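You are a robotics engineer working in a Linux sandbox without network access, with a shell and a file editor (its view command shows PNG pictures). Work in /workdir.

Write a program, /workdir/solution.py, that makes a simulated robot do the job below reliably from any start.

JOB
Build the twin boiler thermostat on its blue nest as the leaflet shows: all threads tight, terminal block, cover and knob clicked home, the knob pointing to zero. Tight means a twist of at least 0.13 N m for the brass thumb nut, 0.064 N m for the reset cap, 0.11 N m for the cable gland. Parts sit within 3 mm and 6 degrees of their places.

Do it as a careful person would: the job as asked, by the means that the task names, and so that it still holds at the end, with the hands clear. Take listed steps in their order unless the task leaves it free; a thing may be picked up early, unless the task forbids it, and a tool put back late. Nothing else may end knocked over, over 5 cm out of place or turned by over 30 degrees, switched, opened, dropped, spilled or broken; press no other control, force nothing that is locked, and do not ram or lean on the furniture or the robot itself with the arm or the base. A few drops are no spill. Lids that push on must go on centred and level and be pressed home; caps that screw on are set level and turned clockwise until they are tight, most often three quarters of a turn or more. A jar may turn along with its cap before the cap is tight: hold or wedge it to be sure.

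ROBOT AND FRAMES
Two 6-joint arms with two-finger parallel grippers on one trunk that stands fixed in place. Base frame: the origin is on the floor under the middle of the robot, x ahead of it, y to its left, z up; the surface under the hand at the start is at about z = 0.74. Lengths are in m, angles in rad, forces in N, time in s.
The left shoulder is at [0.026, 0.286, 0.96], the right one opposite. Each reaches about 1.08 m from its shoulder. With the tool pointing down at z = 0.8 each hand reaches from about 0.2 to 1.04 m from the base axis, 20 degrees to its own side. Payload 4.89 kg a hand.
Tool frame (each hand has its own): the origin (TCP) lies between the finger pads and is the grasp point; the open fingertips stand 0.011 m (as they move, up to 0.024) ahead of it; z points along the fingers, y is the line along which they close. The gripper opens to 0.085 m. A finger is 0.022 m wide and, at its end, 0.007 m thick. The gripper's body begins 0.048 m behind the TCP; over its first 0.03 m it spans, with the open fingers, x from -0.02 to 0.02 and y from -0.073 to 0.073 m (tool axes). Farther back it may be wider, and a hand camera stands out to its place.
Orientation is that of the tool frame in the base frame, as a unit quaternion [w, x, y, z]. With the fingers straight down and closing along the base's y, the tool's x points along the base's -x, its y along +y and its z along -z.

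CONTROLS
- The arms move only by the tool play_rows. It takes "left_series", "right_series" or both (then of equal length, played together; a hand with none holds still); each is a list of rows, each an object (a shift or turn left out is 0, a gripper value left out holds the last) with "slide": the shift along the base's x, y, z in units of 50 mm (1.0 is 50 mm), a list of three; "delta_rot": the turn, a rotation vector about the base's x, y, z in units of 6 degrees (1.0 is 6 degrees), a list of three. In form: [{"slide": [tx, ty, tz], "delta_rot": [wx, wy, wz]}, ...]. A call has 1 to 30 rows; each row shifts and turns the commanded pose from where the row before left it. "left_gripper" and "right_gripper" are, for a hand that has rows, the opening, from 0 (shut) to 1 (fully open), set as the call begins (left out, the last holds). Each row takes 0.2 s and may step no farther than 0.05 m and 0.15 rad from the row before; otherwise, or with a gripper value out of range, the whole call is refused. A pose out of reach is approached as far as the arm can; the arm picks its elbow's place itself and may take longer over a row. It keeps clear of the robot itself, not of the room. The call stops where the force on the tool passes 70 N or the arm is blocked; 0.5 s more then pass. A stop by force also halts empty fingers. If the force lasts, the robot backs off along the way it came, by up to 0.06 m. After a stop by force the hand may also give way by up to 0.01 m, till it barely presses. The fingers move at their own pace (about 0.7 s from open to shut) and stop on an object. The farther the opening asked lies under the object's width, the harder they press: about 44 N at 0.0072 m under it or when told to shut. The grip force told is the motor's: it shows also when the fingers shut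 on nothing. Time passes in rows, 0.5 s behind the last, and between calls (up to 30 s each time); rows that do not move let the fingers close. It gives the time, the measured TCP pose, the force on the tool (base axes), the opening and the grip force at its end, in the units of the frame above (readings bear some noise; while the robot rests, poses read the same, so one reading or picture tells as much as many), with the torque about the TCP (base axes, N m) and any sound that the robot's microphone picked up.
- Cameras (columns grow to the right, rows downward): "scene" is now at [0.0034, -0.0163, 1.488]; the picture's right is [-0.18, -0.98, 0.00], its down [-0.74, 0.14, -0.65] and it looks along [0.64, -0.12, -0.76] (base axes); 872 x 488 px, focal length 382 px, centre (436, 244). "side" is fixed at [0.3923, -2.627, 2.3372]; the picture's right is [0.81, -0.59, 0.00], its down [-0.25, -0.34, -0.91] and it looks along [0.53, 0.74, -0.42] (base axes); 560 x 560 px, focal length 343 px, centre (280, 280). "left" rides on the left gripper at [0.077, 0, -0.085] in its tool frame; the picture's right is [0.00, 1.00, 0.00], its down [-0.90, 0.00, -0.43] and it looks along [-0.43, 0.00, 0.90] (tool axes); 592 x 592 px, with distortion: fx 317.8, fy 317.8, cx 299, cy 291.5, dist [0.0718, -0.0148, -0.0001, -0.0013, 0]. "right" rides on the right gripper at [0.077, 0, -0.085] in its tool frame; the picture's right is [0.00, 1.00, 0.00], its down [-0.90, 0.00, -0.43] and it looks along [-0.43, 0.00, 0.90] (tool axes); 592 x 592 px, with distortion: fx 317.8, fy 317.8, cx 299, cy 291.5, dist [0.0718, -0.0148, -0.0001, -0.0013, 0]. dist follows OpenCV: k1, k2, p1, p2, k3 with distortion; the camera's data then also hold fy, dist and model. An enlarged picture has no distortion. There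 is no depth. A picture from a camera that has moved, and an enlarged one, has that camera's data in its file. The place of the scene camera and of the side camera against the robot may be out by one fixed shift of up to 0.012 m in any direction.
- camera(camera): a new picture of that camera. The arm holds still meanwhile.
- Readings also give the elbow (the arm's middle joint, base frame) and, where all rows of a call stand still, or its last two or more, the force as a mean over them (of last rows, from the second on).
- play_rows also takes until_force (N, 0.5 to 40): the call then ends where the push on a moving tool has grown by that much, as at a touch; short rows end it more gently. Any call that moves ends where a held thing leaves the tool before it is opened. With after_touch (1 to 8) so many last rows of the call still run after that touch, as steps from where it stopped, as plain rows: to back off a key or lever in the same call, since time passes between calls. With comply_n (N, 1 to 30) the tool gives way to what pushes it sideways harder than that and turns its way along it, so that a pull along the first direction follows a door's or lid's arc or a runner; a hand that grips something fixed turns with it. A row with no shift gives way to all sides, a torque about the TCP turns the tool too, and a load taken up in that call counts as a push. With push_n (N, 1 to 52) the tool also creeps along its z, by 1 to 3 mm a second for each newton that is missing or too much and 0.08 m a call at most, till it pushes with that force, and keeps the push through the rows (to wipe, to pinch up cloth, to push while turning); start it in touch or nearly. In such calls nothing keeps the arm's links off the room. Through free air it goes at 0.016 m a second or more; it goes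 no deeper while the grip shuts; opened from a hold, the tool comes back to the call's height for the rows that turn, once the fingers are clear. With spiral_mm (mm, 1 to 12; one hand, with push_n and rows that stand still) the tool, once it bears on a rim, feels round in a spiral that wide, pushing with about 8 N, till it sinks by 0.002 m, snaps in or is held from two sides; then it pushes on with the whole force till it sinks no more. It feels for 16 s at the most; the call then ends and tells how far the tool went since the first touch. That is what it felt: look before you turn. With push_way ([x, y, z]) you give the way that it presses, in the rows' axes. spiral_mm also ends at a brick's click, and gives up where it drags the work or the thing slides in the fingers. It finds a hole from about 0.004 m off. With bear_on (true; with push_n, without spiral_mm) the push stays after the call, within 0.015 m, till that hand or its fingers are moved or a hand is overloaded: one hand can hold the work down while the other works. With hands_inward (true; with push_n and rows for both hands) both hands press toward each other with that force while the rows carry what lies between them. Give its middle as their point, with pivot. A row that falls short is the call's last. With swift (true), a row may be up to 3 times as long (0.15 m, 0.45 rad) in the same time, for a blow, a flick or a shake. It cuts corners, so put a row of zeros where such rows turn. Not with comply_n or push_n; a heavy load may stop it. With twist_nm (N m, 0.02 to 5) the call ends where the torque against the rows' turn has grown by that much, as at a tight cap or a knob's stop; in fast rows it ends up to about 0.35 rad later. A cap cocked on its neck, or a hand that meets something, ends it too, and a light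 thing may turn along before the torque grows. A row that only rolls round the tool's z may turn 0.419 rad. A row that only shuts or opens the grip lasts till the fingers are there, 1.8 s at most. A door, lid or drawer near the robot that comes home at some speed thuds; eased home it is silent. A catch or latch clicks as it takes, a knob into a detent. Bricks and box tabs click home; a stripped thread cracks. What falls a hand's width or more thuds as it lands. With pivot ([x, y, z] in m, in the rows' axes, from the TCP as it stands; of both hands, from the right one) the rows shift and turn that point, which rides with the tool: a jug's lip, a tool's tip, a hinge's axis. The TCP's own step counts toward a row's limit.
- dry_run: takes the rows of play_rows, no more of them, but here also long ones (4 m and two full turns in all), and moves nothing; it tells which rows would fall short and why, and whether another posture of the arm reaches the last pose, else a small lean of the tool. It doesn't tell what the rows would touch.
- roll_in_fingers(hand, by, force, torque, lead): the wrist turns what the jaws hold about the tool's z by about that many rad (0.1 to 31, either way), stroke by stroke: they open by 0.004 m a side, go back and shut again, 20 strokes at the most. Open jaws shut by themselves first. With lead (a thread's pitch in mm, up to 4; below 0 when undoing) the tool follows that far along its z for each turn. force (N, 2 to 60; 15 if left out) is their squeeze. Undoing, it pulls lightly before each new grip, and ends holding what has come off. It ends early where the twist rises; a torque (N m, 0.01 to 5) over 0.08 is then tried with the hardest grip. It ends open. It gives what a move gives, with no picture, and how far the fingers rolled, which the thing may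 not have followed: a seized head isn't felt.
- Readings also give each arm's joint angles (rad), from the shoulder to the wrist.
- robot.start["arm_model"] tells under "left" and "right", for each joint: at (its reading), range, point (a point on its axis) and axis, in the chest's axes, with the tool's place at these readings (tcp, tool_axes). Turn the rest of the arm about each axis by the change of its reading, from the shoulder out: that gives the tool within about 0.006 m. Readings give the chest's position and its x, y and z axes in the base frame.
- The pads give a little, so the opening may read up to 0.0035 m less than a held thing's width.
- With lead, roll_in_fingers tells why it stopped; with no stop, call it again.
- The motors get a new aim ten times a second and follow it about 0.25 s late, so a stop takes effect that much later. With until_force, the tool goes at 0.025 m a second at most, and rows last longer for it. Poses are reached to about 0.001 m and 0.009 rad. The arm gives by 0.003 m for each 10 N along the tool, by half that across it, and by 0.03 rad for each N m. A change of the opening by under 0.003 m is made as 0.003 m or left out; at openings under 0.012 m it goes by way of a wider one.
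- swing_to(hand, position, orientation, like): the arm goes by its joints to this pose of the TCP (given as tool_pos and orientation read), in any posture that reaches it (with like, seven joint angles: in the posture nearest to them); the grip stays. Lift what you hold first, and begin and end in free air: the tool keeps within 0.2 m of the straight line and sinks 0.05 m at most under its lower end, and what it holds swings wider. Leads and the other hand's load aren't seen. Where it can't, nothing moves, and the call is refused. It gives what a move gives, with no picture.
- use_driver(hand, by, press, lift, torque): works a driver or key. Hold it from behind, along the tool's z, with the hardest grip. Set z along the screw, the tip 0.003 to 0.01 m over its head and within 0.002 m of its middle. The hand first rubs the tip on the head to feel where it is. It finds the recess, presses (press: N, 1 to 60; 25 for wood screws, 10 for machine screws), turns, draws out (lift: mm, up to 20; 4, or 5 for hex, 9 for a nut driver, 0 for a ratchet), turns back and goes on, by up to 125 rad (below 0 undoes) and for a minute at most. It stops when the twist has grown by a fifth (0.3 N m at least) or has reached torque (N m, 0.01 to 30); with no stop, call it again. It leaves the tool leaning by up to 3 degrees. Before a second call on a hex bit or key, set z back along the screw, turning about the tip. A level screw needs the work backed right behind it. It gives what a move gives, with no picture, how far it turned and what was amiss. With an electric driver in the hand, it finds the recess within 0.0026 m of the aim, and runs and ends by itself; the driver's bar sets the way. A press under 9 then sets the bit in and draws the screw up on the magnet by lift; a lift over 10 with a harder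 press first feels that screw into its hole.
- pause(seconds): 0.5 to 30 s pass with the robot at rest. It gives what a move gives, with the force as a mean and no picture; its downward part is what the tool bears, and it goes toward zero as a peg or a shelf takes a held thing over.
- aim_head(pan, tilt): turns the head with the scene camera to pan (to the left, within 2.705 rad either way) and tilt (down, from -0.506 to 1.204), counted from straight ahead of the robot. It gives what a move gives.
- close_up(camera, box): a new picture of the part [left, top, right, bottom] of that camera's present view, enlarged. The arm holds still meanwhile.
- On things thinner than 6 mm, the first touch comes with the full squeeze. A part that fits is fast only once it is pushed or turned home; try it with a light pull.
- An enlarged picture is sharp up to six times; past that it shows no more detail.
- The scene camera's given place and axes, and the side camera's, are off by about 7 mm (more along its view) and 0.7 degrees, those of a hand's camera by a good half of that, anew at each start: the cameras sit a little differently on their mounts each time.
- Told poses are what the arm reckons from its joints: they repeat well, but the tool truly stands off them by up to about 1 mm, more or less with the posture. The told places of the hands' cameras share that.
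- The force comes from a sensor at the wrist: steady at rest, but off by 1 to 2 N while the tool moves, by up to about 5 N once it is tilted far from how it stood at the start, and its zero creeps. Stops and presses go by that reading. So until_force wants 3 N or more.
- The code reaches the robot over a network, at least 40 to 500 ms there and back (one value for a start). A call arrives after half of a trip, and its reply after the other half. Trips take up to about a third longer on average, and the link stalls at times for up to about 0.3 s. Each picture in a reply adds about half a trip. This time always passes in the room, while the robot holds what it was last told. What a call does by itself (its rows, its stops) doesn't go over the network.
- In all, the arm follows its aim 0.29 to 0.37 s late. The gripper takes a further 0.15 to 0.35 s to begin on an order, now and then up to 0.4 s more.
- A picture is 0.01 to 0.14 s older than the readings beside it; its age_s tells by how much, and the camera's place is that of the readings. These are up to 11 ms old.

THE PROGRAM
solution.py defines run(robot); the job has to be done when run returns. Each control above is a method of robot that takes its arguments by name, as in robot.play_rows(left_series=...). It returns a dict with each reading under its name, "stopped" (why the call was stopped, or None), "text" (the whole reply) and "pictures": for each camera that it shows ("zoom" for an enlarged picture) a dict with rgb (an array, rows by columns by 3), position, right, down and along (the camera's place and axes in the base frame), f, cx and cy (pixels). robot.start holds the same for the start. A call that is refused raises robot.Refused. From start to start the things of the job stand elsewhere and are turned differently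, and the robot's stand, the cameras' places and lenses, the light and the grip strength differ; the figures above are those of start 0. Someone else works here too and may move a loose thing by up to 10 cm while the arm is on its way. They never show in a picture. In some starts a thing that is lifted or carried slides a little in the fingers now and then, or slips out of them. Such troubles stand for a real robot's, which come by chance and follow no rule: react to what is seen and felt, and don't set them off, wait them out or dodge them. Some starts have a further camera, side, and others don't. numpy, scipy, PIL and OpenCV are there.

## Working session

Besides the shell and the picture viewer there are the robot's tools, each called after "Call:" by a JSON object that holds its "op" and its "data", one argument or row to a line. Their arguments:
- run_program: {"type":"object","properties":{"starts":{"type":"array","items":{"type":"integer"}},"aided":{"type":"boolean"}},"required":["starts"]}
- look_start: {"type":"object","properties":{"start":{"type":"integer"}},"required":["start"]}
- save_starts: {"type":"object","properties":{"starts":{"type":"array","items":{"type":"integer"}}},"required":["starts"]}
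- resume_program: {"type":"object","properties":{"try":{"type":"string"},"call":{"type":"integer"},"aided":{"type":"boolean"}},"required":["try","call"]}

Start 0 reads:
t: 0.0
left_tool_pos: [0.537, 0.1609, 1.0249]
left_orientation: [0.0, 0.0, 1.0, 0.0]
left_ft_force: [0.0, 0.0, 0.0]
left_wrist_torque: [0.0, 0.0, 0.0]
left_finger_gap: 0.0851
left_gripper_force: 0.1
left_joint angles: [0.25, 0.12, 0.0, 1.747, 1.868, 1.571, 0.25]
left_elbow: [0.1078, 0.4009, 1.3819]
right_tool_pos: [0.6833, -0.3508, 1.048]
right_orientation: [0.001, 0.0, 1.0, -0.003]
right_ft_force: [0.0, 0.0, 0.0]
right_wrist_torque: [0.0, 0.0, 0.0]
right_finger_gap: 0.0851
right_gripper_force: 0.1
right_joint angles: [-0.103, 0.305, 0.0, 1.459, 1.766, 1.574, -0.103]
right_elbow: [0.1879, -0.426, 1.3651]
chest position: [-0.0001, -0.0001, 0.9599]
chest axes: [[1.0, 0.0, 0.0], [0.0, 1.0, 0.0], [0.0, 0.0, 1.0]]
head pan, tilt: [-0.18, 0.859]
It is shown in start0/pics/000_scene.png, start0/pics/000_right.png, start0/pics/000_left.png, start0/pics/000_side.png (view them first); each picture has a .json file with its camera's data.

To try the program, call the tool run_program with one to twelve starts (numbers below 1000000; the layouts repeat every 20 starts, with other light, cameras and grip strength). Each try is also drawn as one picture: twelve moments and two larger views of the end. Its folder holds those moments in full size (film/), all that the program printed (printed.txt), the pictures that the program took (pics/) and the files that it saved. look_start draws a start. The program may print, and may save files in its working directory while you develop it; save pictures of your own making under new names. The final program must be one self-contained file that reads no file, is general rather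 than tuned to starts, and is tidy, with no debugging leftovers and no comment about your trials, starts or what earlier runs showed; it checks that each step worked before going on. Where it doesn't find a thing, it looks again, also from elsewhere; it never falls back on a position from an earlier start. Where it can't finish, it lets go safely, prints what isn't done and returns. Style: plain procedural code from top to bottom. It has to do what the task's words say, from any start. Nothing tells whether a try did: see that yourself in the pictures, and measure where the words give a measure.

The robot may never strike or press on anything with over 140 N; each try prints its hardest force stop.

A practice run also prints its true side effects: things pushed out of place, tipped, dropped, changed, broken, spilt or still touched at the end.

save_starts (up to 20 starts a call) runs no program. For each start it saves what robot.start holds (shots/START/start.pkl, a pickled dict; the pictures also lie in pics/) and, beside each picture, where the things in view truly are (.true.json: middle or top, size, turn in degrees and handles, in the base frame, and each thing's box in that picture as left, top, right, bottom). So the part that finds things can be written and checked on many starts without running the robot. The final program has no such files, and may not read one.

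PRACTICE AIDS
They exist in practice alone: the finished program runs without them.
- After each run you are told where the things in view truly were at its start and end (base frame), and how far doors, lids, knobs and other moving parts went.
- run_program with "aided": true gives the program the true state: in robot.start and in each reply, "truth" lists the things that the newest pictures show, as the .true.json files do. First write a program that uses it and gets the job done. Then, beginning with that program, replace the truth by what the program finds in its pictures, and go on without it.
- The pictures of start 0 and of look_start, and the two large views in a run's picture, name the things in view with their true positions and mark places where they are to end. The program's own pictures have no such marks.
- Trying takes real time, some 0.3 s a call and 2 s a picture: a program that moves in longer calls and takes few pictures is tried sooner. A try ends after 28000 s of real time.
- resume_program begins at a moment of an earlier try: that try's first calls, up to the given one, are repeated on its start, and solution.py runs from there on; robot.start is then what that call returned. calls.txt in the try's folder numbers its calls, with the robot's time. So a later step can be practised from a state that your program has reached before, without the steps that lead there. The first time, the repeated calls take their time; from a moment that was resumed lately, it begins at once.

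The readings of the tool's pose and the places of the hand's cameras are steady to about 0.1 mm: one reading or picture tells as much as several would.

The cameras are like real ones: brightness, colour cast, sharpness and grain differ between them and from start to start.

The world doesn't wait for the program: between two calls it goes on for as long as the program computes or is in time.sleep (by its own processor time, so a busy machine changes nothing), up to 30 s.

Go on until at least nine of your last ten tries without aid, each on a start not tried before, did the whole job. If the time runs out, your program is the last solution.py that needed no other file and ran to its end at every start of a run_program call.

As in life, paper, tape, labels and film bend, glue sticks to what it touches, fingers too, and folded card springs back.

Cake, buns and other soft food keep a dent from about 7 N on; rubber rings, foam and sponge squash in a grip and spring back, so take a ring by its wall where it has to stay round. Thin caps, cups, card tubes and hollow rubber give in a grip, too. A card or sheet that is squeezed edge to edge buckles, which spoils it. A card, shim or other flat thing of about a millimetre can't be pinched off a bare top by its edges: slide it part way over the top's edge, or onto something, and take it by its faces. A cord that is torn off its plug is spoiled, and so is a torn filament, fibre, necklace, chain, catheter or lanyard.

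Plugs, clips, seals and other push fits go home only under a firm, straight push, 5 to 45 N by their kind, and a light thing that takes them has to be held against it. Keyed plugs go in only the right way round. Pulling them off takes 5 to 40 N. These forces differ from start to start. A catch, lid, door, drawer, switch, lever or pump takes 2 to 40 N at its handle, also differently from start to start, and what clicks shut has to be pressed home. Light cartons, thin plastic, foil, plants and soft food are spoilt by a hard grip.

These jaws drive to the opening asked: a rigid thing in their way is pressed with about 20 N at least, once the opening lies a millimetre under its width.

```bash
cd /workdir; ls -laR . | head -50; for f in start0/pics/*.json; do echo $f; cat $f; echo; done; nproc; free -g; python3 -V
```

```text
.:
total 16
drwxr-xr-x  4 agent agent 4096 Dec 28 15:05 .
drwxr-xr-x 22 root  root  4096 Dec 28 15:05 ..
drwxr-xr-x  2 agent agent 4096 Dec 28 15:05 pics
drwxr-xr-x  3 agent agent 4096 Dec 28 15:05 start0

./pics:
total 8
drwxr-xr-x 2 agent agent 4096 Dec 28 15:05 .
drwxr-xr-x 4 agent agent 4096 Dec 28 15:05 ..

./start0:
total 12
drwxr-xr-x 3 agent agent 4096 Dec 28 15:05 .
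drwxr-xr-x 4 agent agent 4096 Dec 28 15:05 ..
drwxr-xr-x 2 agent agent 4096 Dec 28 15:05 pics

./start0/pics:
total 2032
drwxr-xr-x 2 agent agent   4096 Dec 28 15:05 .
drwxr-xr-x 3 agent agent   4096 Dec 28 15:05 ..
-rw-r--r-- 1 agent agent    273 Jan  1  1970 000_left.json
-rw-r--r-- 1 agent agent 441179 Jan  1  1970 000_left.png
-rw-r--r-- 1 agent agent    278 Jan  1  1970 000_right.json
-rw-r--r-- 1 agent agent 434250 Jan  1  1970 000_right.png
-rw-r--r-- 1 agent agent    198 Jan  1  1970 000_scene.json
-rw-r--r-- 1 agent agent 672802 Jan  1  1970 000_scene.png
-rw-r--r-- 1 agent agent    198 Jan  1  1970 000_side.json
-rw-r--r-- 1 agent agent 497354 Jan  1  1970 000_side.png
start0/pics/000_left.json
{"position": [0.4591, 0.16, 1.1098], "right": [-0.0003, 1.0, -0.0003], "down": [0.9018, 0.0004, 0.432], "along": [0.432, -0.0001, -0.9018], "f": 317.8, "cx": 299.0, "cy": 291.5, "fy": 317.8, "dist": [0.0718, -0.0148, -0.0001, -0.0013, 0], "model": "radial", "age_s": 0.038}
start0/pics/000_right.json
{"position": [0.6066, -0.3508, 1.1321], "right": [-0.0002, 1.0, -0.0052], "down": [0.9011, 0.0025, 0.4337], "along": [0.4337, -0.0047, -0.9011], "f": 317.8, "cx": 299.0, "cy": 291.5, "fy": 317.8, "dist": [0.0718, -0.0148, -0.0001, -0.0013, 0], "model": "radial", "age_s": 0.039}
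start0/pics/000_scene.json
{"position": [0.0034, -0.0163, 1.488], "right": [-0.1791, -0.9838, 0.0], "down": [-0.7448, 0.1356, -0.6533], "along": [0.6428, -0.117, -0.7571], "f": 381.5, "cx": 436.0, "cy": 244.0, "age_s": 0.041}
start0/pics/000_side.json
{"position": [0.3923, -2.627, 2.3372], "right": [0.8091, -0.5877, 0.0], "down": [-0.2456, -0.3381, -0.9085], "along": [0.5339, 0.7351, -0.4179], "f": 342.6, "cx": 280.0, "cy": 280.0, "age_s": 0.065}
2
               total        used        free      shared  buff/cache   available
Mem:               3           0           3           0           0           3
Swap:              0           0           0
Python 3.13.15
```

View /workdir/start0/pics/000_scene.png

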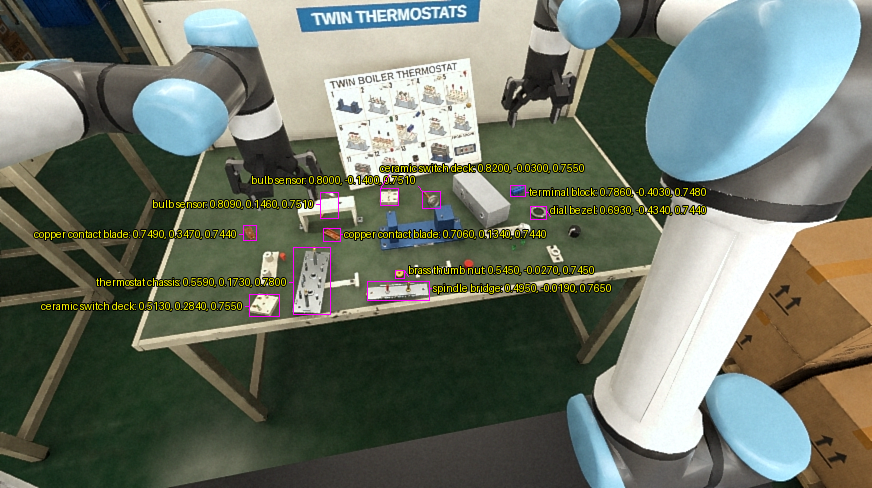

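View /workdir/start0/pics/000_right.png

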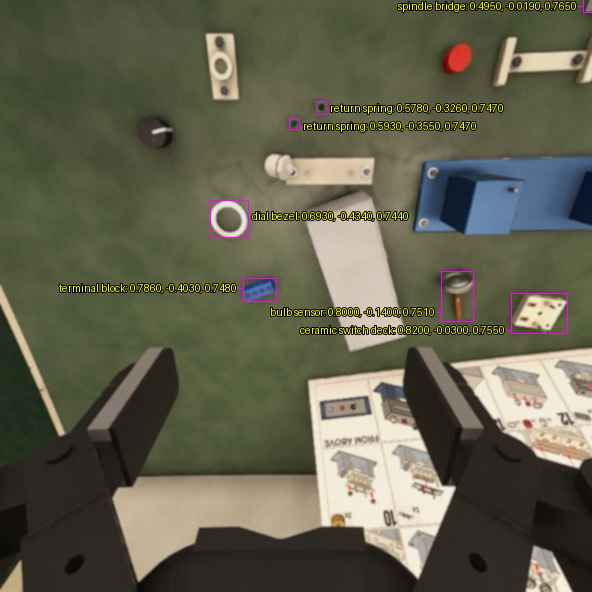

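View /workdir/start0/pics/000_left.png

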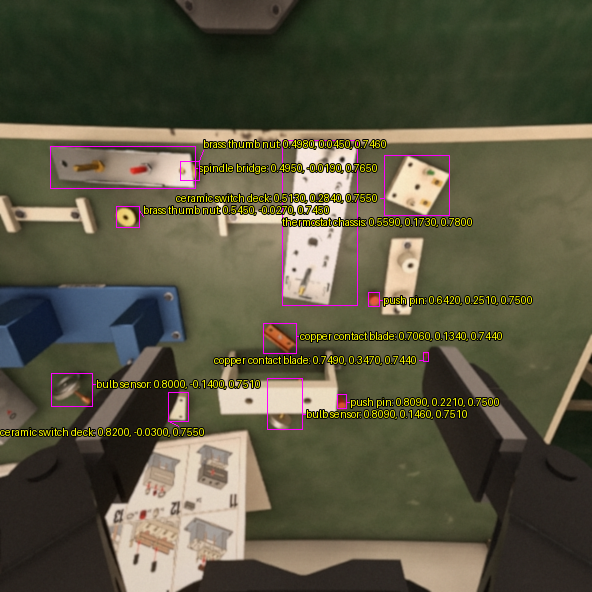

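View /workdir/start0/pics/000_side.png

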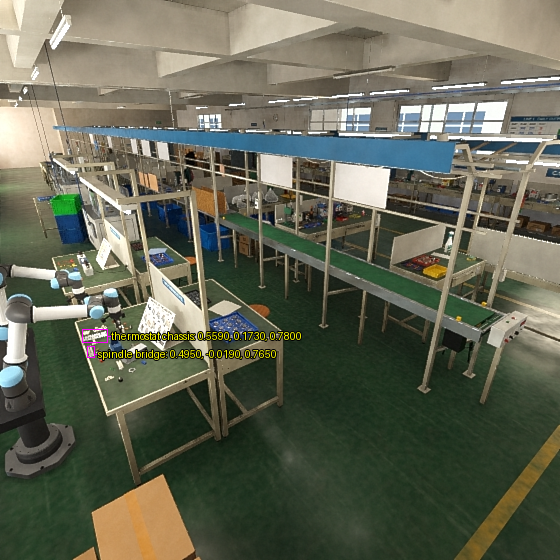

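Call:
{"op": "save_starts", "data": {
  "starts": [0,1,2,3,4,5,6,7,8,9,10,11,12,13,14,15,16,17,18,19]
}}

```text
shots/0: start.pkl, pics/000_scene.true.json, pics/000_right.true.json, pics/000_left.true.json, pics/000_side.true.json
shots/1: start.pkl, pics/000_scene.true.json, pics/000_right.true.json, pics/000_left.true.json, pics/000_side.true.json
shots/2: start.pkl, pics/000_scene.true.json, pics/000_right.true.json, pics/000_left.true.json, pics/000_side.true.json
shots/3: start.pkl, pics/000_scene.true.json, pics/000_right.true.json, pics/000_left.true.json, pics/000_side.true.json
shots/4: start.pkl, pics/000_scene.true.json, pics/000_right.true.json, pics/000_left.true.json
shots/5: start.pkl, pics/000_scene.true.json, pics/000_right.true.json, pics/000_left.true.json, pics/000_side.true.json
shots/6: start.pkl, pics/000_scene.true.json, pics/000_right.true.json, pics/000_left.true.json, pics/000_side.true.json
shots/7: start.pkl, pics/000_scene.true.json, pics/000_right.true.json, pics/000_left.true.json, pics/000_side.true.json
shots/8: start.pkl, pics/000_scene.true.json, pics/000_right.true.json, pics/000_left.true.json, pics/000_side.true.json
shots/9: start.pkl, pics/000_scene.true.json, pics/000_right.true.json, pics/000_left.true.json
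shots/10: start.pkl, pics/000_scene.true.json, pics/000_right.true.json, pics/000_left.true.json
shots/11: start.pkl, pics/000_scene.true.json, pics/000_right.true.json, pics/000_left.true.json, pics/000_side.true.json
shots/12: start.pkl, pics/000_scene.true.json, pics/000_right.true.json, pics/000_left.true.json
shots/13: start.pkl, pics/000_scene.true.json, pics/000_right.true.json, pics/000_left.true.json, pics/000_side.true.json
shots/14: start.pkl, pics/000_scene.true.json, pics/000_right.true.json, pics/000_left.true.json, pics/000_side.true.json
shots/15: start.pkl, pics/000_scene.true.json, pics/000_right.true.json, pics/000_left.true.json, pics/000_side.true.json
shots/16: start.pkl, pics/000_scene.true.json, pics/000_right.true.json, pics/000_left.true.json, pics/000_side.true.json
shots/17: start.pkl, pics/000_scene.true.json, pics/000_right.true.json, pics/000_left.true.json, pics/000_side.true.json
shots/18: start.pkl, pics/000_scene.true.json, pics/000_right.true.json, pics/000_left.true.json, pics/000_side.true.json
shots/19: start.pkl, pics/000_scene.true.json, pics/000_right.true.json, pics/000_left.true.json, pics/000_side.true.json
```

```bash
cd /workdir; ls -R shots | head -40; cat shots/0/pics/*scene.true.json
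```

```text
shots:
0
1
10
11
12
13
14
15
16
17
18
19
2
3
4
5
6
7
8
9

shots/0:
pics
start.pkl

shots/0/pics:
000_left.json
000_left.png
000_left.true.json
000_right.json
000_right.png
000_right.true.json
000_scene.json
000_scene.png
000_scene.true.json
000_side.json
000_side.png
000_side.true.json

{"time_s": 0.0, "things": [{"name": "thermostat chassis", "centre": [0.559, 0.173, 0.78], "size": [0.176, 0.058, 0.066], "yaw": -7.0, "tilt": 10, "foot_top_z": [0.741, 0.82], "box": [293, 247, 330, 314]}, {"name": "bulb sensor", "centre": [0.8, -0.14, 0.751], "size": [0.036, 0.036, 0.076], "yaw": -67.0, "tilt": 77, "foot_top_z": [0.721, 0.781], "box": [422, 191, 440, 208]}, {"name": "ceramic switch deck", "centre": [0.513, 0.284, 0.755], "size": [0.044, 0.048, 0.031], "yaw": 158.0, "tilt": 0, "foot_top_z": [0.74, 0.771], "box": [249, 294, 279, 316]}, {"name": "push pin", "centre": [0.642, 0.251, 0.75], "size": [0.012, 0.012, 0.021], "yaw": -19.0, "tilt": 0, "foot_top_z": [0.74, 0.761]}, {"name": "copper contact blade", "centre": [0.706, 0.134, 0.744], "size": [0.044, 0.017, 0.009], "yaw": -132.0, "tilt": 0, "foot_top_z": [0.74, 0.749], "box": [323, 228, 340, 241]}, {"name": "return spring", "centre": [0.593, -0.355, 0.747], "size": [0.01, 0.01, 0.014], "yaw": 161.0, "tilt": 0, "foot_top_z": [0.74, 0.754]}, {"name": "bulb sensor", "centre": [0.809, 0.146, 0.751], "size": [0.036, 0.036, 0.076], "yaw": 60.0, "tilt": 77, "foot_top_z": [0.721, 0.781], "box": [320, 192, 338, 218]}, {"name": "ceramic switch deck", "centre": [0.82, -0.03, 0.755], "size": [0.044, 0.048, 0.031], "yaw": -9.0, "tilt": 0, "foot_top_z": [0.74, 0.771], "box": [380, 188, 398, 205]}, {"name": "push pin", "centre": [0.809, 0.221, 0.75], "size": [0.012, 0.012, 0.021], "yaw": 91.0, "tilt": 0, "foot_top_z": [0.74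, 0.761]}, {"name": "copper contact blade", "centre": [0.749, 0.347, 0.744], "size": [0.044, 0.017, 0.009], "yaw": -154.0, "tilt": 0, "foot_top_z": [0.74, 0.749], "box": [243, 225, 256, 240]}, {"name": "return spring", "centre": [0.578, -0.326, 0.747], "size": [0.01, 0.01, 0.014], "yaw": -27.0, "tilt": 0, "foot_top_z": [0.74, 0.754]}, {"name": "spindle bridge", "centre": [0.495, -0.019, 0.765], "size": [0.14, 0.031, 0.037], "yaw": 89.0, "tilt": 5, "foot_top_z": [0.74, 0.789], "box": [367, 281, 429, 300]}, {"name": "dial bezel", "centre": [0.693, -0.434, 0.744], "size": [0.044, 0.044, 0.008], "yaw": -135.0, "tilt": 0, "foot_top_z": [0.74, 0.748], "box": [530, 206, 546, 219]}, {"name": "terminal block", "centre": [0.786, -0.403, 0.748], "size": [0.016, 0.04, 0.016], "yaw": 20.0, "tilt": 0, "foot_top_z": [0.74, 0.756], "box": [510, 185, 525, 196]}, {"name": "brass thumb nut", "centre": [0.498, 0.045, 0.746], "size": [0.02, 0.02, 0.011], "yaw": -123.0, "tilt": 1, "foot_top_z": [0.74, 0.751]}, {"name": "brass thumb nut", "centre": [0.545, -0.027, 0.745], "size": [0.02, 0.02, 0.011], "yaw": 171.0, "tilt": 0, "foot_top_z": [0.74, 0.751], "box": [395, 270, 404, 278]}]}
```

```bash
cd /workdir; python3 -c "
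import json,pickle
for s in [0,1]:
  for c in ['scene','left','right','side']:
    d=json.load(open(f'shots/{s}/pics/000_{c}.true.json'))
    print(s,c,[k for k in d])
    if c in('side',) or s==1 and c=='scene':
      for t in d['things']: print('  ',t)
d=pickle.load(open('shots/0/start.pkl','rb'))
for k,v in d.items():
    if k!='pictures': print(k,':',v)
print({k:{a:(b if a!='rgb' else b.shape) for a,b in v.items()} for k,v in d['pictures'].items()})
"; pip list 2>/dev/null
```

```text
0 scene ['time_s', 'things']
0 left ['time_s', 'things']
0 right ['time_s', 'things']
0 side ['time_s', 'things']
   {'name': 'thermostat chassis', 'centre': [0.559, 0.173, 0.78], 'size': [0.176, 0.058, 0.066], 'yaw': -7.0, 'tilt': 10, 'foot_top_z': [0.741, 0.82], 'box': [82, 329, 107, 342]}
   {'name': 'bulb sensor', 'centre': [0.8, -0.14, 0.751], 'size': [0.036, 0.036, 0.076], 'yaw': -67.0, 'tilt': 77, 'foot_top_z': [0.721, 0.781]}
   {'name': 'ceramic switch deck', 'centre': [0.513, 0.284, 0.755], 'size': [0.044, 0.048, 0.031], 'yaw': 158.0, 'tilt': 0, 'foot_top_z': [0.74, 0.771]}
   {'name': 'push pin', 'centre': [0.642, 0.251, 0.75], 'size': [0.012, 0.012, 0.021], 'yaw': -19.0, 'tilt': 0, 'foot_top_z': [0.74, 0.761]}
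   {'name': 'copper contact blade', 'centre': [0.706, 0.134, 0.744], 'size': [0.044, 0.017, 0.009], 'yaw': -132.0, 'tilt': 0, 'foot_top_z': [0.74, 0.749]}
   {'name': 'return spring', 'centre': [0.593, -0.355, 0.747], 'size': [0.01, 0.01, 0.014], 'yaw': 161.0, 'tilt': 0, 'foot_top_z': [0.74, 0.754]}
   {'name': 'bulb sensor', 'centre': [0.809, 0.146, 0.751], 'size': [0.036, 0.036, 0.076], 'yaw': 60.0, 'tilt': 77, 'foot_top_z': [0.721, 0.781]}
   {'name': 'ceramic switch deck', 'centre': [0.82, -0.03, 0.755], 'size': [0.044, 0.048, 0.031], 'yaw': -9.0, 'tilt': 0, 'foot_top_z': [0.74, 0.771]}
   {'name': 'push pin', 'centre': [0.809, 0.221, 0.75], 'size': [0.012, 0.012, 0.021], 'yaw': 91.0, 'tilt': 0, 'foot_top_z': [0.74, 0.761]}
   {'name': 'copper contact blade', 'centre': [0.749, 0.347, 0.744], 'size': [0.044, 0.017, 0.009], 'yaw': -154.0, 'tilt': 0, 'foot_top_z': [0.74, 0.749]}
   {'name': 'return spring', 'centre': [0.578, -0.326, 0.747], 'size': [0.01, 0.01, 0.014], 'yaw': -27.0, 'tilt': 0, 'foot_top_z': [0.74, 0.754]}
   {'name': 'spindle bridge', 'centre': [0.495, -0.019, 0.765], 'size': [0.14, 0.031, 0.037], 'yaw': 89.0, 'tilt': 5, 'foot_top_z': [0.74, 0.789], 'box': [87, 346, 94, 357]}
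   {'name': 'dial bezel', 'centre': [0.693, -0.434, 0.744], 'size': [0.044, 0.044, 0.008], 'yaw': -135.0, 'tilt': 0, 'foot_top_z': [0.74, 0.748]}
   {'name': 'terminal block', 'centre': [0.786, -0.403, 0.748], 'size': [0.016, 0.04, 0.016], 'yaw': 20.0, 'tilt': 0, 'foot_top_z': [0.74, 0.756]}
   {'name': 'brass thumb nut', 'centre': [0.498, 0.045, 0.746], 'size': [0.02, 0.02, 0.011], 'yaw': -123.0, 'tilt': 1, 'foot_top_z': [0.74, 0.751]}
   {'name': 'brass thumb nut', 'centre': [0.545, -0.027, 0.745], 'size': [0.02, 0.02, 0.011], 'yaw': 171.0, 'tilt': 0, 'foot_top_z': [0.74, 0.751]}
1 scene ['time_s', 'things']
   {'name': 'thermostat chassis', 'centre': [0.511, 0.02, 0.78], 'size': [0.176, 0.058, 0.066], 'yaw': 151.0, 'tilt': 5, 'foot_top_z': [0.74, 0.82], 'box': [379, 246, 433, 321]}
   {'name': 'bulb sensor', 'centre': [0.852, 0.282, 0.751], 'size': [0.036, 0.036, 0.076], 'yaw': 7.0, 'tilt': 77, 'foot_top_z': [0.72, 0.782], 'box': [300, 189, 326, 203]}
   {'name': 'ceramic switch deck', 'centre': [0.792, 0.454, 0.755], 'size': [0.044, 0.048, 0.031], 'yaw': -79.0, 'tilt': 0, 'foot_top_z': [0.74, 0.771], 'box': [240, 210, 258, 227]}
   {'name': 'copper contact blade', 'centre': [0.45, 0.303, 0.744], 'size': [0.044, 0.017, 0.009], 'yaw': 128.0, 'tilt': 0, 'foot_top_z': [0.74, 0.749], 'box': [272, 312, 294, 330]}
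   {'name': 'return spring', 'centre': [0.522, -0.459, 0.747], 'size': [0.01, 0.01, 0.014], 'yaw': 74.0, 'tilt': 0, 'foot_top_z': [0.74, 0.754]}
   {'name': 'bulb sensor', 'centre': [0.693, 0.007, 0.751], 'size': [0.036, 0.036, 0.076], 'yaw': 57.0, 'tilt': 77, 'foot_top_z': [0.721, 0.781], 'box': [406, 215, 419, 234]}
   {'name': 'ceramic switch deck', 'centre': [0.606, 0.213, 0.755], 'size': [0.044, 0.048, 0.031], 'yaw': 150.0, 'tilt': 0, 'foot_top_z': [0.74, 0.771], 'box': [316, 252, 342, 273]}
   {'name': 'push pin', 'centre': [0.779, 0.039, 0.75], 'size': [0.012, 0.012, 0.021], 'yaw': 63.0, 'tilt': 0, 'foot_top_z': [0.74, 0.761]}
   {'name': 'copper contact blade', 'centre': [0.636, 0.112, 0.744], 'size': [0.044, 0.017, 0.009], 'yaw': -57.0, 'tilt': 0, 'foot_top_z': [0.74, 0.749], 'box': [360, 243, 378, 257]}
   {'name': 'return spring', 'centre': [0.75, -0.25, 0.747], 'size': [0.01, 0.01, 0.014], 'yaw': 152.0, 'tilt': 0, 'foot_top_z': [0.74, 0.754]}
   {'name': 'spindle bridge', 'centre': [0.784, -0.154, 0.758], 'size': [0.14, 0.031, 0.037], 'yaw': 87.0, 'tilt': 0, 'foot_top_z': [0.74, 0.777], 'box': [438, 194, 486, 209]}
   {'name': 'dial bezel', 'centre': [0.641, -0.471, 0.744], 'size': [0.044, 0.044, 0.008], 'yaw': 159.0, 'tilt': 0, 'foot_top_z': [0.74, 0.748], 'box': [576, 224, 594, 238]}
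   {'name': 'terminal block', 'centre': [0.476, -0.311, 0.748], 'size': [0.016, 0.04, 0.016], 'yaw': 30.0, 'tilt': 0, 'foot_top_z': [0.74, 0.756], 'box': [537, 278, 554, 293]}
   {'name': 'brass thumb nut', 'centre': [0.461, -0.103, 0.745], 'size': [0.02, 0.02, 0.011], 'yaw': -136.0, 'tilt': 0, 'foot_top_z': [0.74, 0.751], 'box': [456, 295, 464, 304]}
   {'name': 'brass thumb nut', 'centre': [0.549, -0.064, 0.745], 'size': [0.02, 0.02, 0.011], 'yaw': -152.0, 'tilt': 0, 'foot_top_z': [0.74, 0.751], 'box': [436, 266, 444, 275]}
   {'name': 'thermostat cover', 'centre': [0.827, -0.425, 0.769], 'size': [0.176, 0.058, 0.077], 'yaw': 13.0, 'tilt': 90, 'foot_top_z': [0.74, 0.798], 'box': [523, 153, 579, 209]}
1 left ['time_s', 'things']
1 right ['time_s', 'things']
1 side ['time_s', 'things']
   {'name': 'thermostat chassis', 'centre': [0.511, 0.02, 0.78], 'size': [0.176, 0.058, 0.066], 'yaw': 151.0, 'tilt': 5, 'foot_top_z': [0.74, 0.82], 'box': [82, 325, 107, 335]}
   {'name': 'bulb sensor', 'centre': [0.852, 0.282, 0.751], 'size': [0.036, 0.036, 0.076], 'yaw': 7.0, 'tilt': 77, 'foot_top_z': [0.72, 0.782]}
   {'name': 'ceramic switch deck', 'centre': [0.792, 0.454, 0.755], 'size': [0.044, 0.048, 0.031], 'yaw': -79.0, 'tilt': 0, 'foot_top_z': [0.74, 0.771]}
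   {'name': 'copper contact blade', 'centre': [0.45, 0.303, 0.744], 'size': [0.044, 0.017, 0.009], 'yaw': 128.0, 'tilt': 0, 'foot_top_z': [0.74, 0.749]}
   {'name': 'return spring', 'centre': [0.522, -0.459, 0.747], 'size': [0.01, 0.01, 0.014], 'yaw': 74.0, 'tilt': 0, 'foot_top_z': [0.74, 0.754]}
   {'name': 'bulb sensor', 'centre': [0.693, 0.007, 0.751], 'size': [0.036, 0.036, 0.076], 'yaw': 57.0, 'tilt': 77, 'foot_top_z': [0.721, 0.781]}
   {'name': 'ceramic switch deck', 'centre': [0.606, 0.213, 0.755], 'size': [0.044, 0.048, 0.031], 'yaw': 150.0, 'tilt': 0, 'foot_top_z': [0.74, 0.771]}
   {'name': 'push pin', 'centre': [0.779, 0.039, 0.75], 'size': [0.012, 0.012, 0.021], 'yaw': 63.0, 'tilt': 0, 'foot_top_z': [0.74, 0.761]}
   {'name': 'copper contact blade', 'centre': [0.636, 0.112, 0.744], 'size': [0.044, 0.017, 0.009], 'yaw': -57.0, 'tilt': 0, 'foot_top_z': [0.74, 0.749]}
   {'name': 'return spring', 'centre': [0.75, -0.25, 0.747], 'size': [0.01, 0.01, 0.014], 'yaw': 152.0, 'tilt': 0, 'foot_top_z': [0.74, 0.754]}
   {'name': 'spindle bridge', 'centre': [0.784, -0.154, 0.758], 'size': [0.14, 0.031, 0.037], 'yaw': 87.0, 'tilt': 0, 'foot_top_z': [0.74, 0.777], 'box': [131, 329, 137, 337]}
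   {'name': 'dial bezel', 'centre': [0.641, -0.471, 0.744], 'size': [0.044, 0.044, 0.008], 'yaw': 159.0, 'tilt': 0, 'foot_top_z': [0.74, 0.748]}
   {'name': 'terminal block', 'centre': [0.476, -0.311, 0.748], 'size': [0.016, 0.04, 0.016], 'yaw': 30.0, 'tilt': 0, 'foot_top_z': [0.74, 0.756]}
   {'name': 'brass thumb nut', 'centre': [0.461, -0.103, 0.745], 'size': [0.02, 0.02, 0.011], 'yaw': -136.0, 'tilt': 0, 'foot_top_z': [0.74, 0.751]}
   {'name': 'brass thumb nut', 'centre': [0.549, -0.064, 0.745], 'size': [0.02, 0.02, 0.011], 'yaw': -152.0, 'tilt': 0, 'foot_top_z': [0.74, 0.751]}
   {'name': 'thermostat cover', 'centre': [0.827, -0.425, 0.769], 'size': [0.176, 0.058, 0.077], 'yaw': 13.0, 'tilt': 90, 'foot_top_z': [0.74, 0.798], 'box': [133, 334, 160, 353]}
stopped : None
text : t: 0.0
left_tool_pos: [0.537, 0.1609, 1.0249]
left_orientation: [0.0, 0.0, 1.0, 0.0]
left_ft_force: [0.0, 0.0, 0.0]
left_wrist_torque: [0.0, 0.0, 0.0]
left_finger_gap: 0.0851
left_gripper_force: 0.1
left_joint angles: [0.25, 0.12, 0.0, 1.747, 1.868, 1.571, 0.25]
left_elbow: [0.1078, 0.4009, 1.3819]
right_tool_pos: [0.6833, -0.3508, 1.048]
right_orientation: [0.001, 0.0, 1.0, -0.003]
right_ft_force: [0.0, 0.0, 0.0]
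right_wrist_torque: [0.0, 0.0, 0.0]
right_finger_gap: 0.0851
right_gripper_force: 0.1
right_joint angles: [-0.103, 0.305, 0.0, 1.459, 1.766, 1.574, -0.103]
right_elbow: [0.1879, -0.426, 1.3651]
chest position: [-0.0001, -0.0001, 0.9599]
chest axes: [[1.0, 0.0, 0.0], [0.0, 1.0, 0.0], [0.0, 0.0, 1.0]]
head pan, tilt: [-0.18, 0.859]
t : 0.0
left_tool_pos : [0.537, 0.1609, 1.0249]
left_orientation : [0.0, 0.0, 1.0, 0.0]
left_ft_force : [0.0, 0.0, 0.0]
left_wrist_torque : [0.0, 0.0, 0.0]
left_finger_gap : 0.0851
left_gripper_force : 0.1
left_joint angles : [0.25, 0.12, 0.0, 1.747, 1.868, 1.571, 0.25]
left_elbow : [0.1078, 0.4009, 1.3819]
right_tool_pos : [0.6833, -0.3508, 1.048]
right_orientation : [0.001, 0.0, 1.0, -0.003]
right_ft_force : [0.0, 0.0, 0.0]
right_wrist_torque : [0.0, 0.0, 0.0]
right_finger_gap : 0.0851
right_gripper_force : 0.1
right_joint angles : [-0.103, 0.305, 0.0, 1.459, 1.766, 1.574, -0.103]
right_elbow : [0.1879, -0.426, 1.3651]
chest position : [-0.0001, -0.0001, 0.9599]
chest axes : [[1.0, 0.0, 0.0], [0.0, 1.0, 0.0], [0.0, 0.0, 1.0]]
head pan, tilt : [-0.18, 0.859]
arm_model : {'left': {'at': [0.24871, 0.12113, 0.0, 1.74725, 1.8682, 1.57115, 0.24941], 'range': [[-2.96706, 2.96706], [-1.65806, 1.95477], [0.0, 0.0], [0.03491, 2.86234], [-1.15192, 4.76475], [-2.96706, 2.96706], [-3.05433, 3.05433]], 'point': [[0.06, 0.42, 0.0], [0.026, 0.2862, 0.0], [0.026, 0.2862, 0.0], [0.1081, 0.4006, 0.4219], [0.4713, 0.3083, 0.3069], [0.44, 0.1852, 0.3069], [0.537, 0.1606, 0.2069]], 'axis': [[0.0, 0.0, -1.0], [0.2462, 0.9692, 0.0], [0.0, 0.0, 0.0], [0.2462, 0.9692, 0.0], [-0.2462, -0.9692, 0.0], [0.9692, -0.2462, -0.0002], [0.0001, -0.0004, 1.0]], 'slides': [False, False, False, False, False, False, False], 'tcp': [0.5369, 0.1607, 0.0649], 'tool_axes': [[-1.0, -0.0006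, 0.0001], [-0.0006, 1.0, 0.0004], [-0.0001, 0.0004, -1.0]]}, 'right': {'at': [-0.10297, 0.30473, 0.0, 1.45997, 1.76715, 1.57516, -0.10367], 'range': [[-2.96706, 2.96706], [-1.65806, 1.95477], [0.0, 0.0], [0.03491, 2.86234], [-1.15192, 4.76475], [-2.96706, 2.96706], [-3.05433, 3.05433]], 'point': [[0.06, -0.42, 0.0], [0.0742, -0.2827, 0.0], [0.0742, -0.2827, 0.0], [0.1876, -0.4262, 0.4054], [0.5702, -0.4657, 0.3299], [0.5833, -0.3394, 0.3299], [0.6829, -0.3501, 0.2301]], 'axis': [[0.0, 0.0, 1.0], [0.1028, 0.9947, 0.0], [0.0, 0.0, 0.0], [0.1028, 0.9947, 0.0], [-0.1028, -0.9947, 0.0], [-0.9947, 0.1028, -0.0023], [0.0019, -0.0045, -1.0]], 'slides': [False, False, False, False, False, False, False], 'tcp': [0.6832, -0.3508, 0.088], 'tool_axes': [[-1.0, -0.0007, -0.0019], [-0.0007, 1.0, -0.0045], [0.0019, -0.0045, -1.0]]}}
{'scene': {'position': array([ 0.0034, -0.0163,  1.488 ]), 'right': array([-0.1791, -0.9838,  0.    ]), 'down': array([-0.7448,  0.1356, -0.6533]), 'along': array([ 0.6428, -0.117 , -0.7571]), 'f': 381.5, 'cx': 436.0, 'cy': 244.0, 'age_s': 0.041, 'rgb': (488, 872, 3)}, 'right': {'position': array([ 0.6066, -0.3508,  1.1321]), 'right': array([-2.0e-04,  1.0e+00, -5.2e-03]), 'down': array([0.9011, 0.0025, 0.4337]), 'along': array([ 0.4337, -0.0047, -0.9011]), 'f': 317.8, 'cx': 299.0, 'cy': 291.5, 'fy': 317.8, 'dist': array([ 0.0718, -0.0148, -0.0001, -0.0013,  0.    ]), 'model': 'radial', 'age_s': 0.039, 'rgb': (592, 592, 3)}, 'left': {'position': array([0.4591, 0.16  , 1.1098]), 'right': array([-3.e-04,  1.e+00, -3.e-04]), 'down': array([9.018e-01, 4.000e-04, 4.320e-01]), 'along': array([ 4.320e-01, -1.000e-04, -9.018e-01]), 'f': 317.8, 'cx': 299.0, 'cy': 291.5, 'fy': 317.8, 'dist': array([ 0.0718, -0.0148, -0.0001, -0.0013,  0.    ]), 'model': 'radial', 'age_s':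 0.038, 'rgb': (592, 592, 3)}, 'side': {'position': array([ 0.3923, -2.627 ,  2.3372]), 'right': array([ 0.8091, -0.5877,  0.    ]), 'down': array([-0.2456, -0.3381, -0.9085]), 'along': array([ 0.5339,  0.7351, -0.4179]), 'f': 342.6, 'cx': 280.0, 'cy': 280.0, 'age_s': 0.065, 'rgb': (560, 560, 3)}}
```

```bash
cd /workdir; cat > solution.py <<'EOF'
import numpy as np, pickle, json
from PIL import Image
def run(robot):
    print(json.dumps(robot.start.get('truth'), default=str))
    r = robot.close_up(camera='scene', box=[320, 50, 490, 190])
    print({k:v for k,v in r['pictures']['zoom'].items() if k!='rgb'}, r['pictures']['zoom']['rgb'].shape)
    print(r['text'])
    for box in ([325,75,405,135],[400,65,480,125],[335,120,415,180],[405,110,485,170]):
        r = robot.close_up(camera='scene', box=box)
    for box in ([370,170,515,260],[240,230,385,320],[290,180,435,260],[360,240,505,320],[480,180,625,270]):
        r = robot.close_up(camera='scene', box=box)
EOF
```

```text
(no output)
```

Call:
{"op": "run_program", "data": {
  "starts": [0],
  "aided": true
}}

```text
start 0: the program ran to its end; ended at 2 s after 10 calls; force stops 0; side effects: none; picture: runs/002_start0/film.png
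truly, at the start (base frame, m): thermostat chassis middle [0.559, 0.173, 0.78], turned -7.0 degrees; bulb sensor middle [0.8, -0.14, 0.751], turned -67.0 degrees; ceramic switch deck middle [0.513, 0.284, 0.755], turned 158.0 degrees; push pin middle [0.642, 0.251, 0.75], turned -19.0 degrees; copper contact blade middle [0.706, 0.134, 0.744], turned -132.0 degrees; return spring middle [0.593, -0.355, 0.747], turned 161.0 degrees; bulb sensor middle [0.809, 0.146, 0.751], turned 60.0 degrees; ceramic switch deck middle [0.82, -0.03, 0.755], turned -9.0 degrees; push pin middle [0.809, 0.221, 0.75], turned 91.0 degrees; copper contact blade middle [0.749, 0.347, 0.744], turned -154.0 degrees; return spring middle [0.578, -0.326, 0.747], turned -27.0 degrees; spindle bridge middle [0.495, -0.019, 0.765], turned 89.0 degrees; dial bezel middle [0.693, -0.434, 0.744], turned -135.0 degrees; terminal block middle [0.786, -0.403, 0.748], turned 20.0 degrees; brass thumb nut middle [0.498, 0.045, 0.746], turned -123.0 degrees; brass thumb nut middle [0.545, -0.027, 0.745], turned 171.0 degrees
truly, at the end (base frame, m): thermostat chassis middle [0.559, 0.173, 0.78], turned -7.0 degrees; bulb sensor middle [0.8, -0.14, 0.751], turned -67.0 degrees; ceramic switch deck middle [0.513, 0.284, 0.755], turned 158.0 degrees; push pin middle [0.642, 0.251, 0.75], turned -19.0 degrees; copper contact blade middle [0.706, 0.134, 0.744], turned -132.0 degrees; return spring middle [0.593, -0.355, 0.747], turned 161.0 degrees; bulb sensor middle [0.809, 0.146, 0.751], turned 60.0 degrees; ceramic switch deck middle [0.82, -0.03, 0.755], turned -9.0 degrees; push pin middle [0.809, 0.221, 0.75], turned 91.0 degrees; copper contact blade middle [0.749, 0.347, 0.744], turned -154.0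 degrees; return spring middle [0.578, -0.326, 0.747], turned -27.0 degrees; spindle bridge middle [0.495, -0.019, 0.765], turned 89.0 degrees; dial bezel middle [0.693, -0.434, 0.744], turned -135.0 degrees; terminal block middle [0.786, -0.403, 0.748], turned 20.0 degrees; brass thumb nut middle [0.498, 0.045, 0.746], turned -123.0 degrees; brass thumb nut middle [0.545, -0.027, 0.745], turned 171.0 degrees
: [0.741, 0.82]}, {"name": "bulb sensor", "centre": [0.8, -0.14, 0.751], "size": [0.036, 0.036, 0.076], "yaw": -67.0, "tilt": 77, "foot_top_z": [0.721, 0.781]}, {"name": "ceramic switch deck", "centre": [0.513, 0.284, 0.755], "size": [0.044, 0.048, 0.031], "yaw": 158.0, "tilt": 0, "foot_top_z": [0.74, 0.771]}, {"name": "push pin", "centre": [0.642, 0.251, 0.75], "size": [0.012, 0.012, 0.021], "yaw": -19.0, "tilt": 0, "foot_top_z": [0.74, 0.761]}, {"name": "copper contact blade", "centre": [0.706, 0.134, 0.744], "size": [0.044, 0.017, 0.009], "yaw": -132.0, "tilt": 0, "foot_top_z": [0.74, 0.749]}, {"name": "return spring", "centre": [0.593, -0.355, 0.747], "size": [0.01, 0.01, 0.014], "yaw": 161.0, "tilt": 0, "foot_top_z": [0.74, 0.754]}, {"name": "bulb sensor", "centre": [0.809, 0.146, 0.751], "size": [0.036, 0.036, 0.076], "yaw": 60.0, "tilt": 77, "foot_top_z": [0.721, 0.781]}, {"name": "ceramic switch deck", "centre": [0.82, -0.03, 0.755], "size": [0.044, 0.048, 0.031], "yaw": -9.0, "tilt": 0, "foot_top_z": [0.74, 0.771]}, {"name": "push pin", "centre": [0.809, 0.221, 0.75], "size": [0.012, 0.012, 0.021], "yaw": 91.0, "tilt": 0, "foot_top_z": [0.74, 0.761]}, {"name": "copper contact blade", "centre": [0.749, 0.347, 0.744], "size": [0.044, 0.017, 0.009], "yaw": -154.0, "tilt": 0, "foot_top_z": [0.74, 0.749]}, {"name": "return spring", "centre": [0.578, -0.326, 0.747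], "size": [0.01, 0.01, 0.014], "yaw": -27.0, "tilt": 0, "foot_top_z": [0.74, 0.754]}, {"name": "spindle bridge", "centre": [0.495, -0.019, 0.765], "size": [0.14, 0.031, 0.037], "yaw": 89.0, "tilt": 5, "foot_top_z": [0.74, 0.789]}, {"name": "dial bezel", "centre": [0.693, -0.434, 0.744], "size": [0.044, 0.044, 0.008], "yaw": -135.0, "tilt": 0, "foot_top_z": [0.74, 0.748]}, {"name": "terminal block", "centre": [0.786, -0.403, 0.748], "size": [0.016, 0.04, 0.016], "yaw": 20.0, "tilt": 0, "foot_top_z": [0.74, 0.756]}, {"name": "brass thumb nut", "centre": [0.498, 0.045, 0.746], "size": [0.02, 0.02, 0.011], "yaw": -123.0, "tilt": 1, "foot_top_z": [0.74, 0.751]}, {"name": "brass thumb nut", "centre": [0.545, -0.027, 0.745], "size": [0.02, 0.02, 0.011], "yaw": 171.0, "tilt": 0, "foot_top_z": [0.74, 0.751]}]
{'position': array([ 0.0034, -0.0163,  1.488 ]), 'right': array([-0.1791, -0.9838,  0.    ]), 'down': array([-0.7449,  0.1356, -0.6533]), 'along': array([ 0.6428, -0.117 , -0.7571]), 'f': 1329.8, 'cx': 544.1, 'cy': 676.2, 'age_s': 0.048} (488, 872, 3)
3.49 times; it has an f, cx and cy of its own
```

```bash
cd /workdir; ls -R runs | head -70; cat runs/002_start0/calls.txt
```

```text
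runs:
002_start0

runs/002_start0:
calls.txt
film
film.png
pics
printed.txt
solution.py

runs/002_start0/film:
00_0s.png
01_0s.png
02_0s.png
03_0s.png
04_0s.png
05_0s.png
06_2s.png
07_2s.png
08_2s.png
09_2s.png
10_2s.png
11_2s.png

runs/002_start0/pics:
000_left.json
000_left.png
000_right.json
000_right.png
000_scene.json
000_scene.png
000_side.json
000_side.png
001_zoom.json
001_zoom.png
002_zoom.json
002_zoom.png
003_zoom.json
003_zoom.png
004_zoom.json
004_zoom.png
005_zoom.json
005_zoom.png
006_zoom.json
006_zoom.png
007_zoom.json
007_zoom.png
008_zoom.json
008_zoom.png
009_zoom.json
009_zoom.png
010_zoom.json
010_zoom.png
1 0.1 s close_up
2 0.4 s close_up
3 0.6 s close_up
4 0.8 s close_up
5 1.0 s close_up
6 1.2 s close_up
7 1.4 s close_up
8 1.7 s close_up
9 1.9 s close_up
10 2.1 s close_up
```

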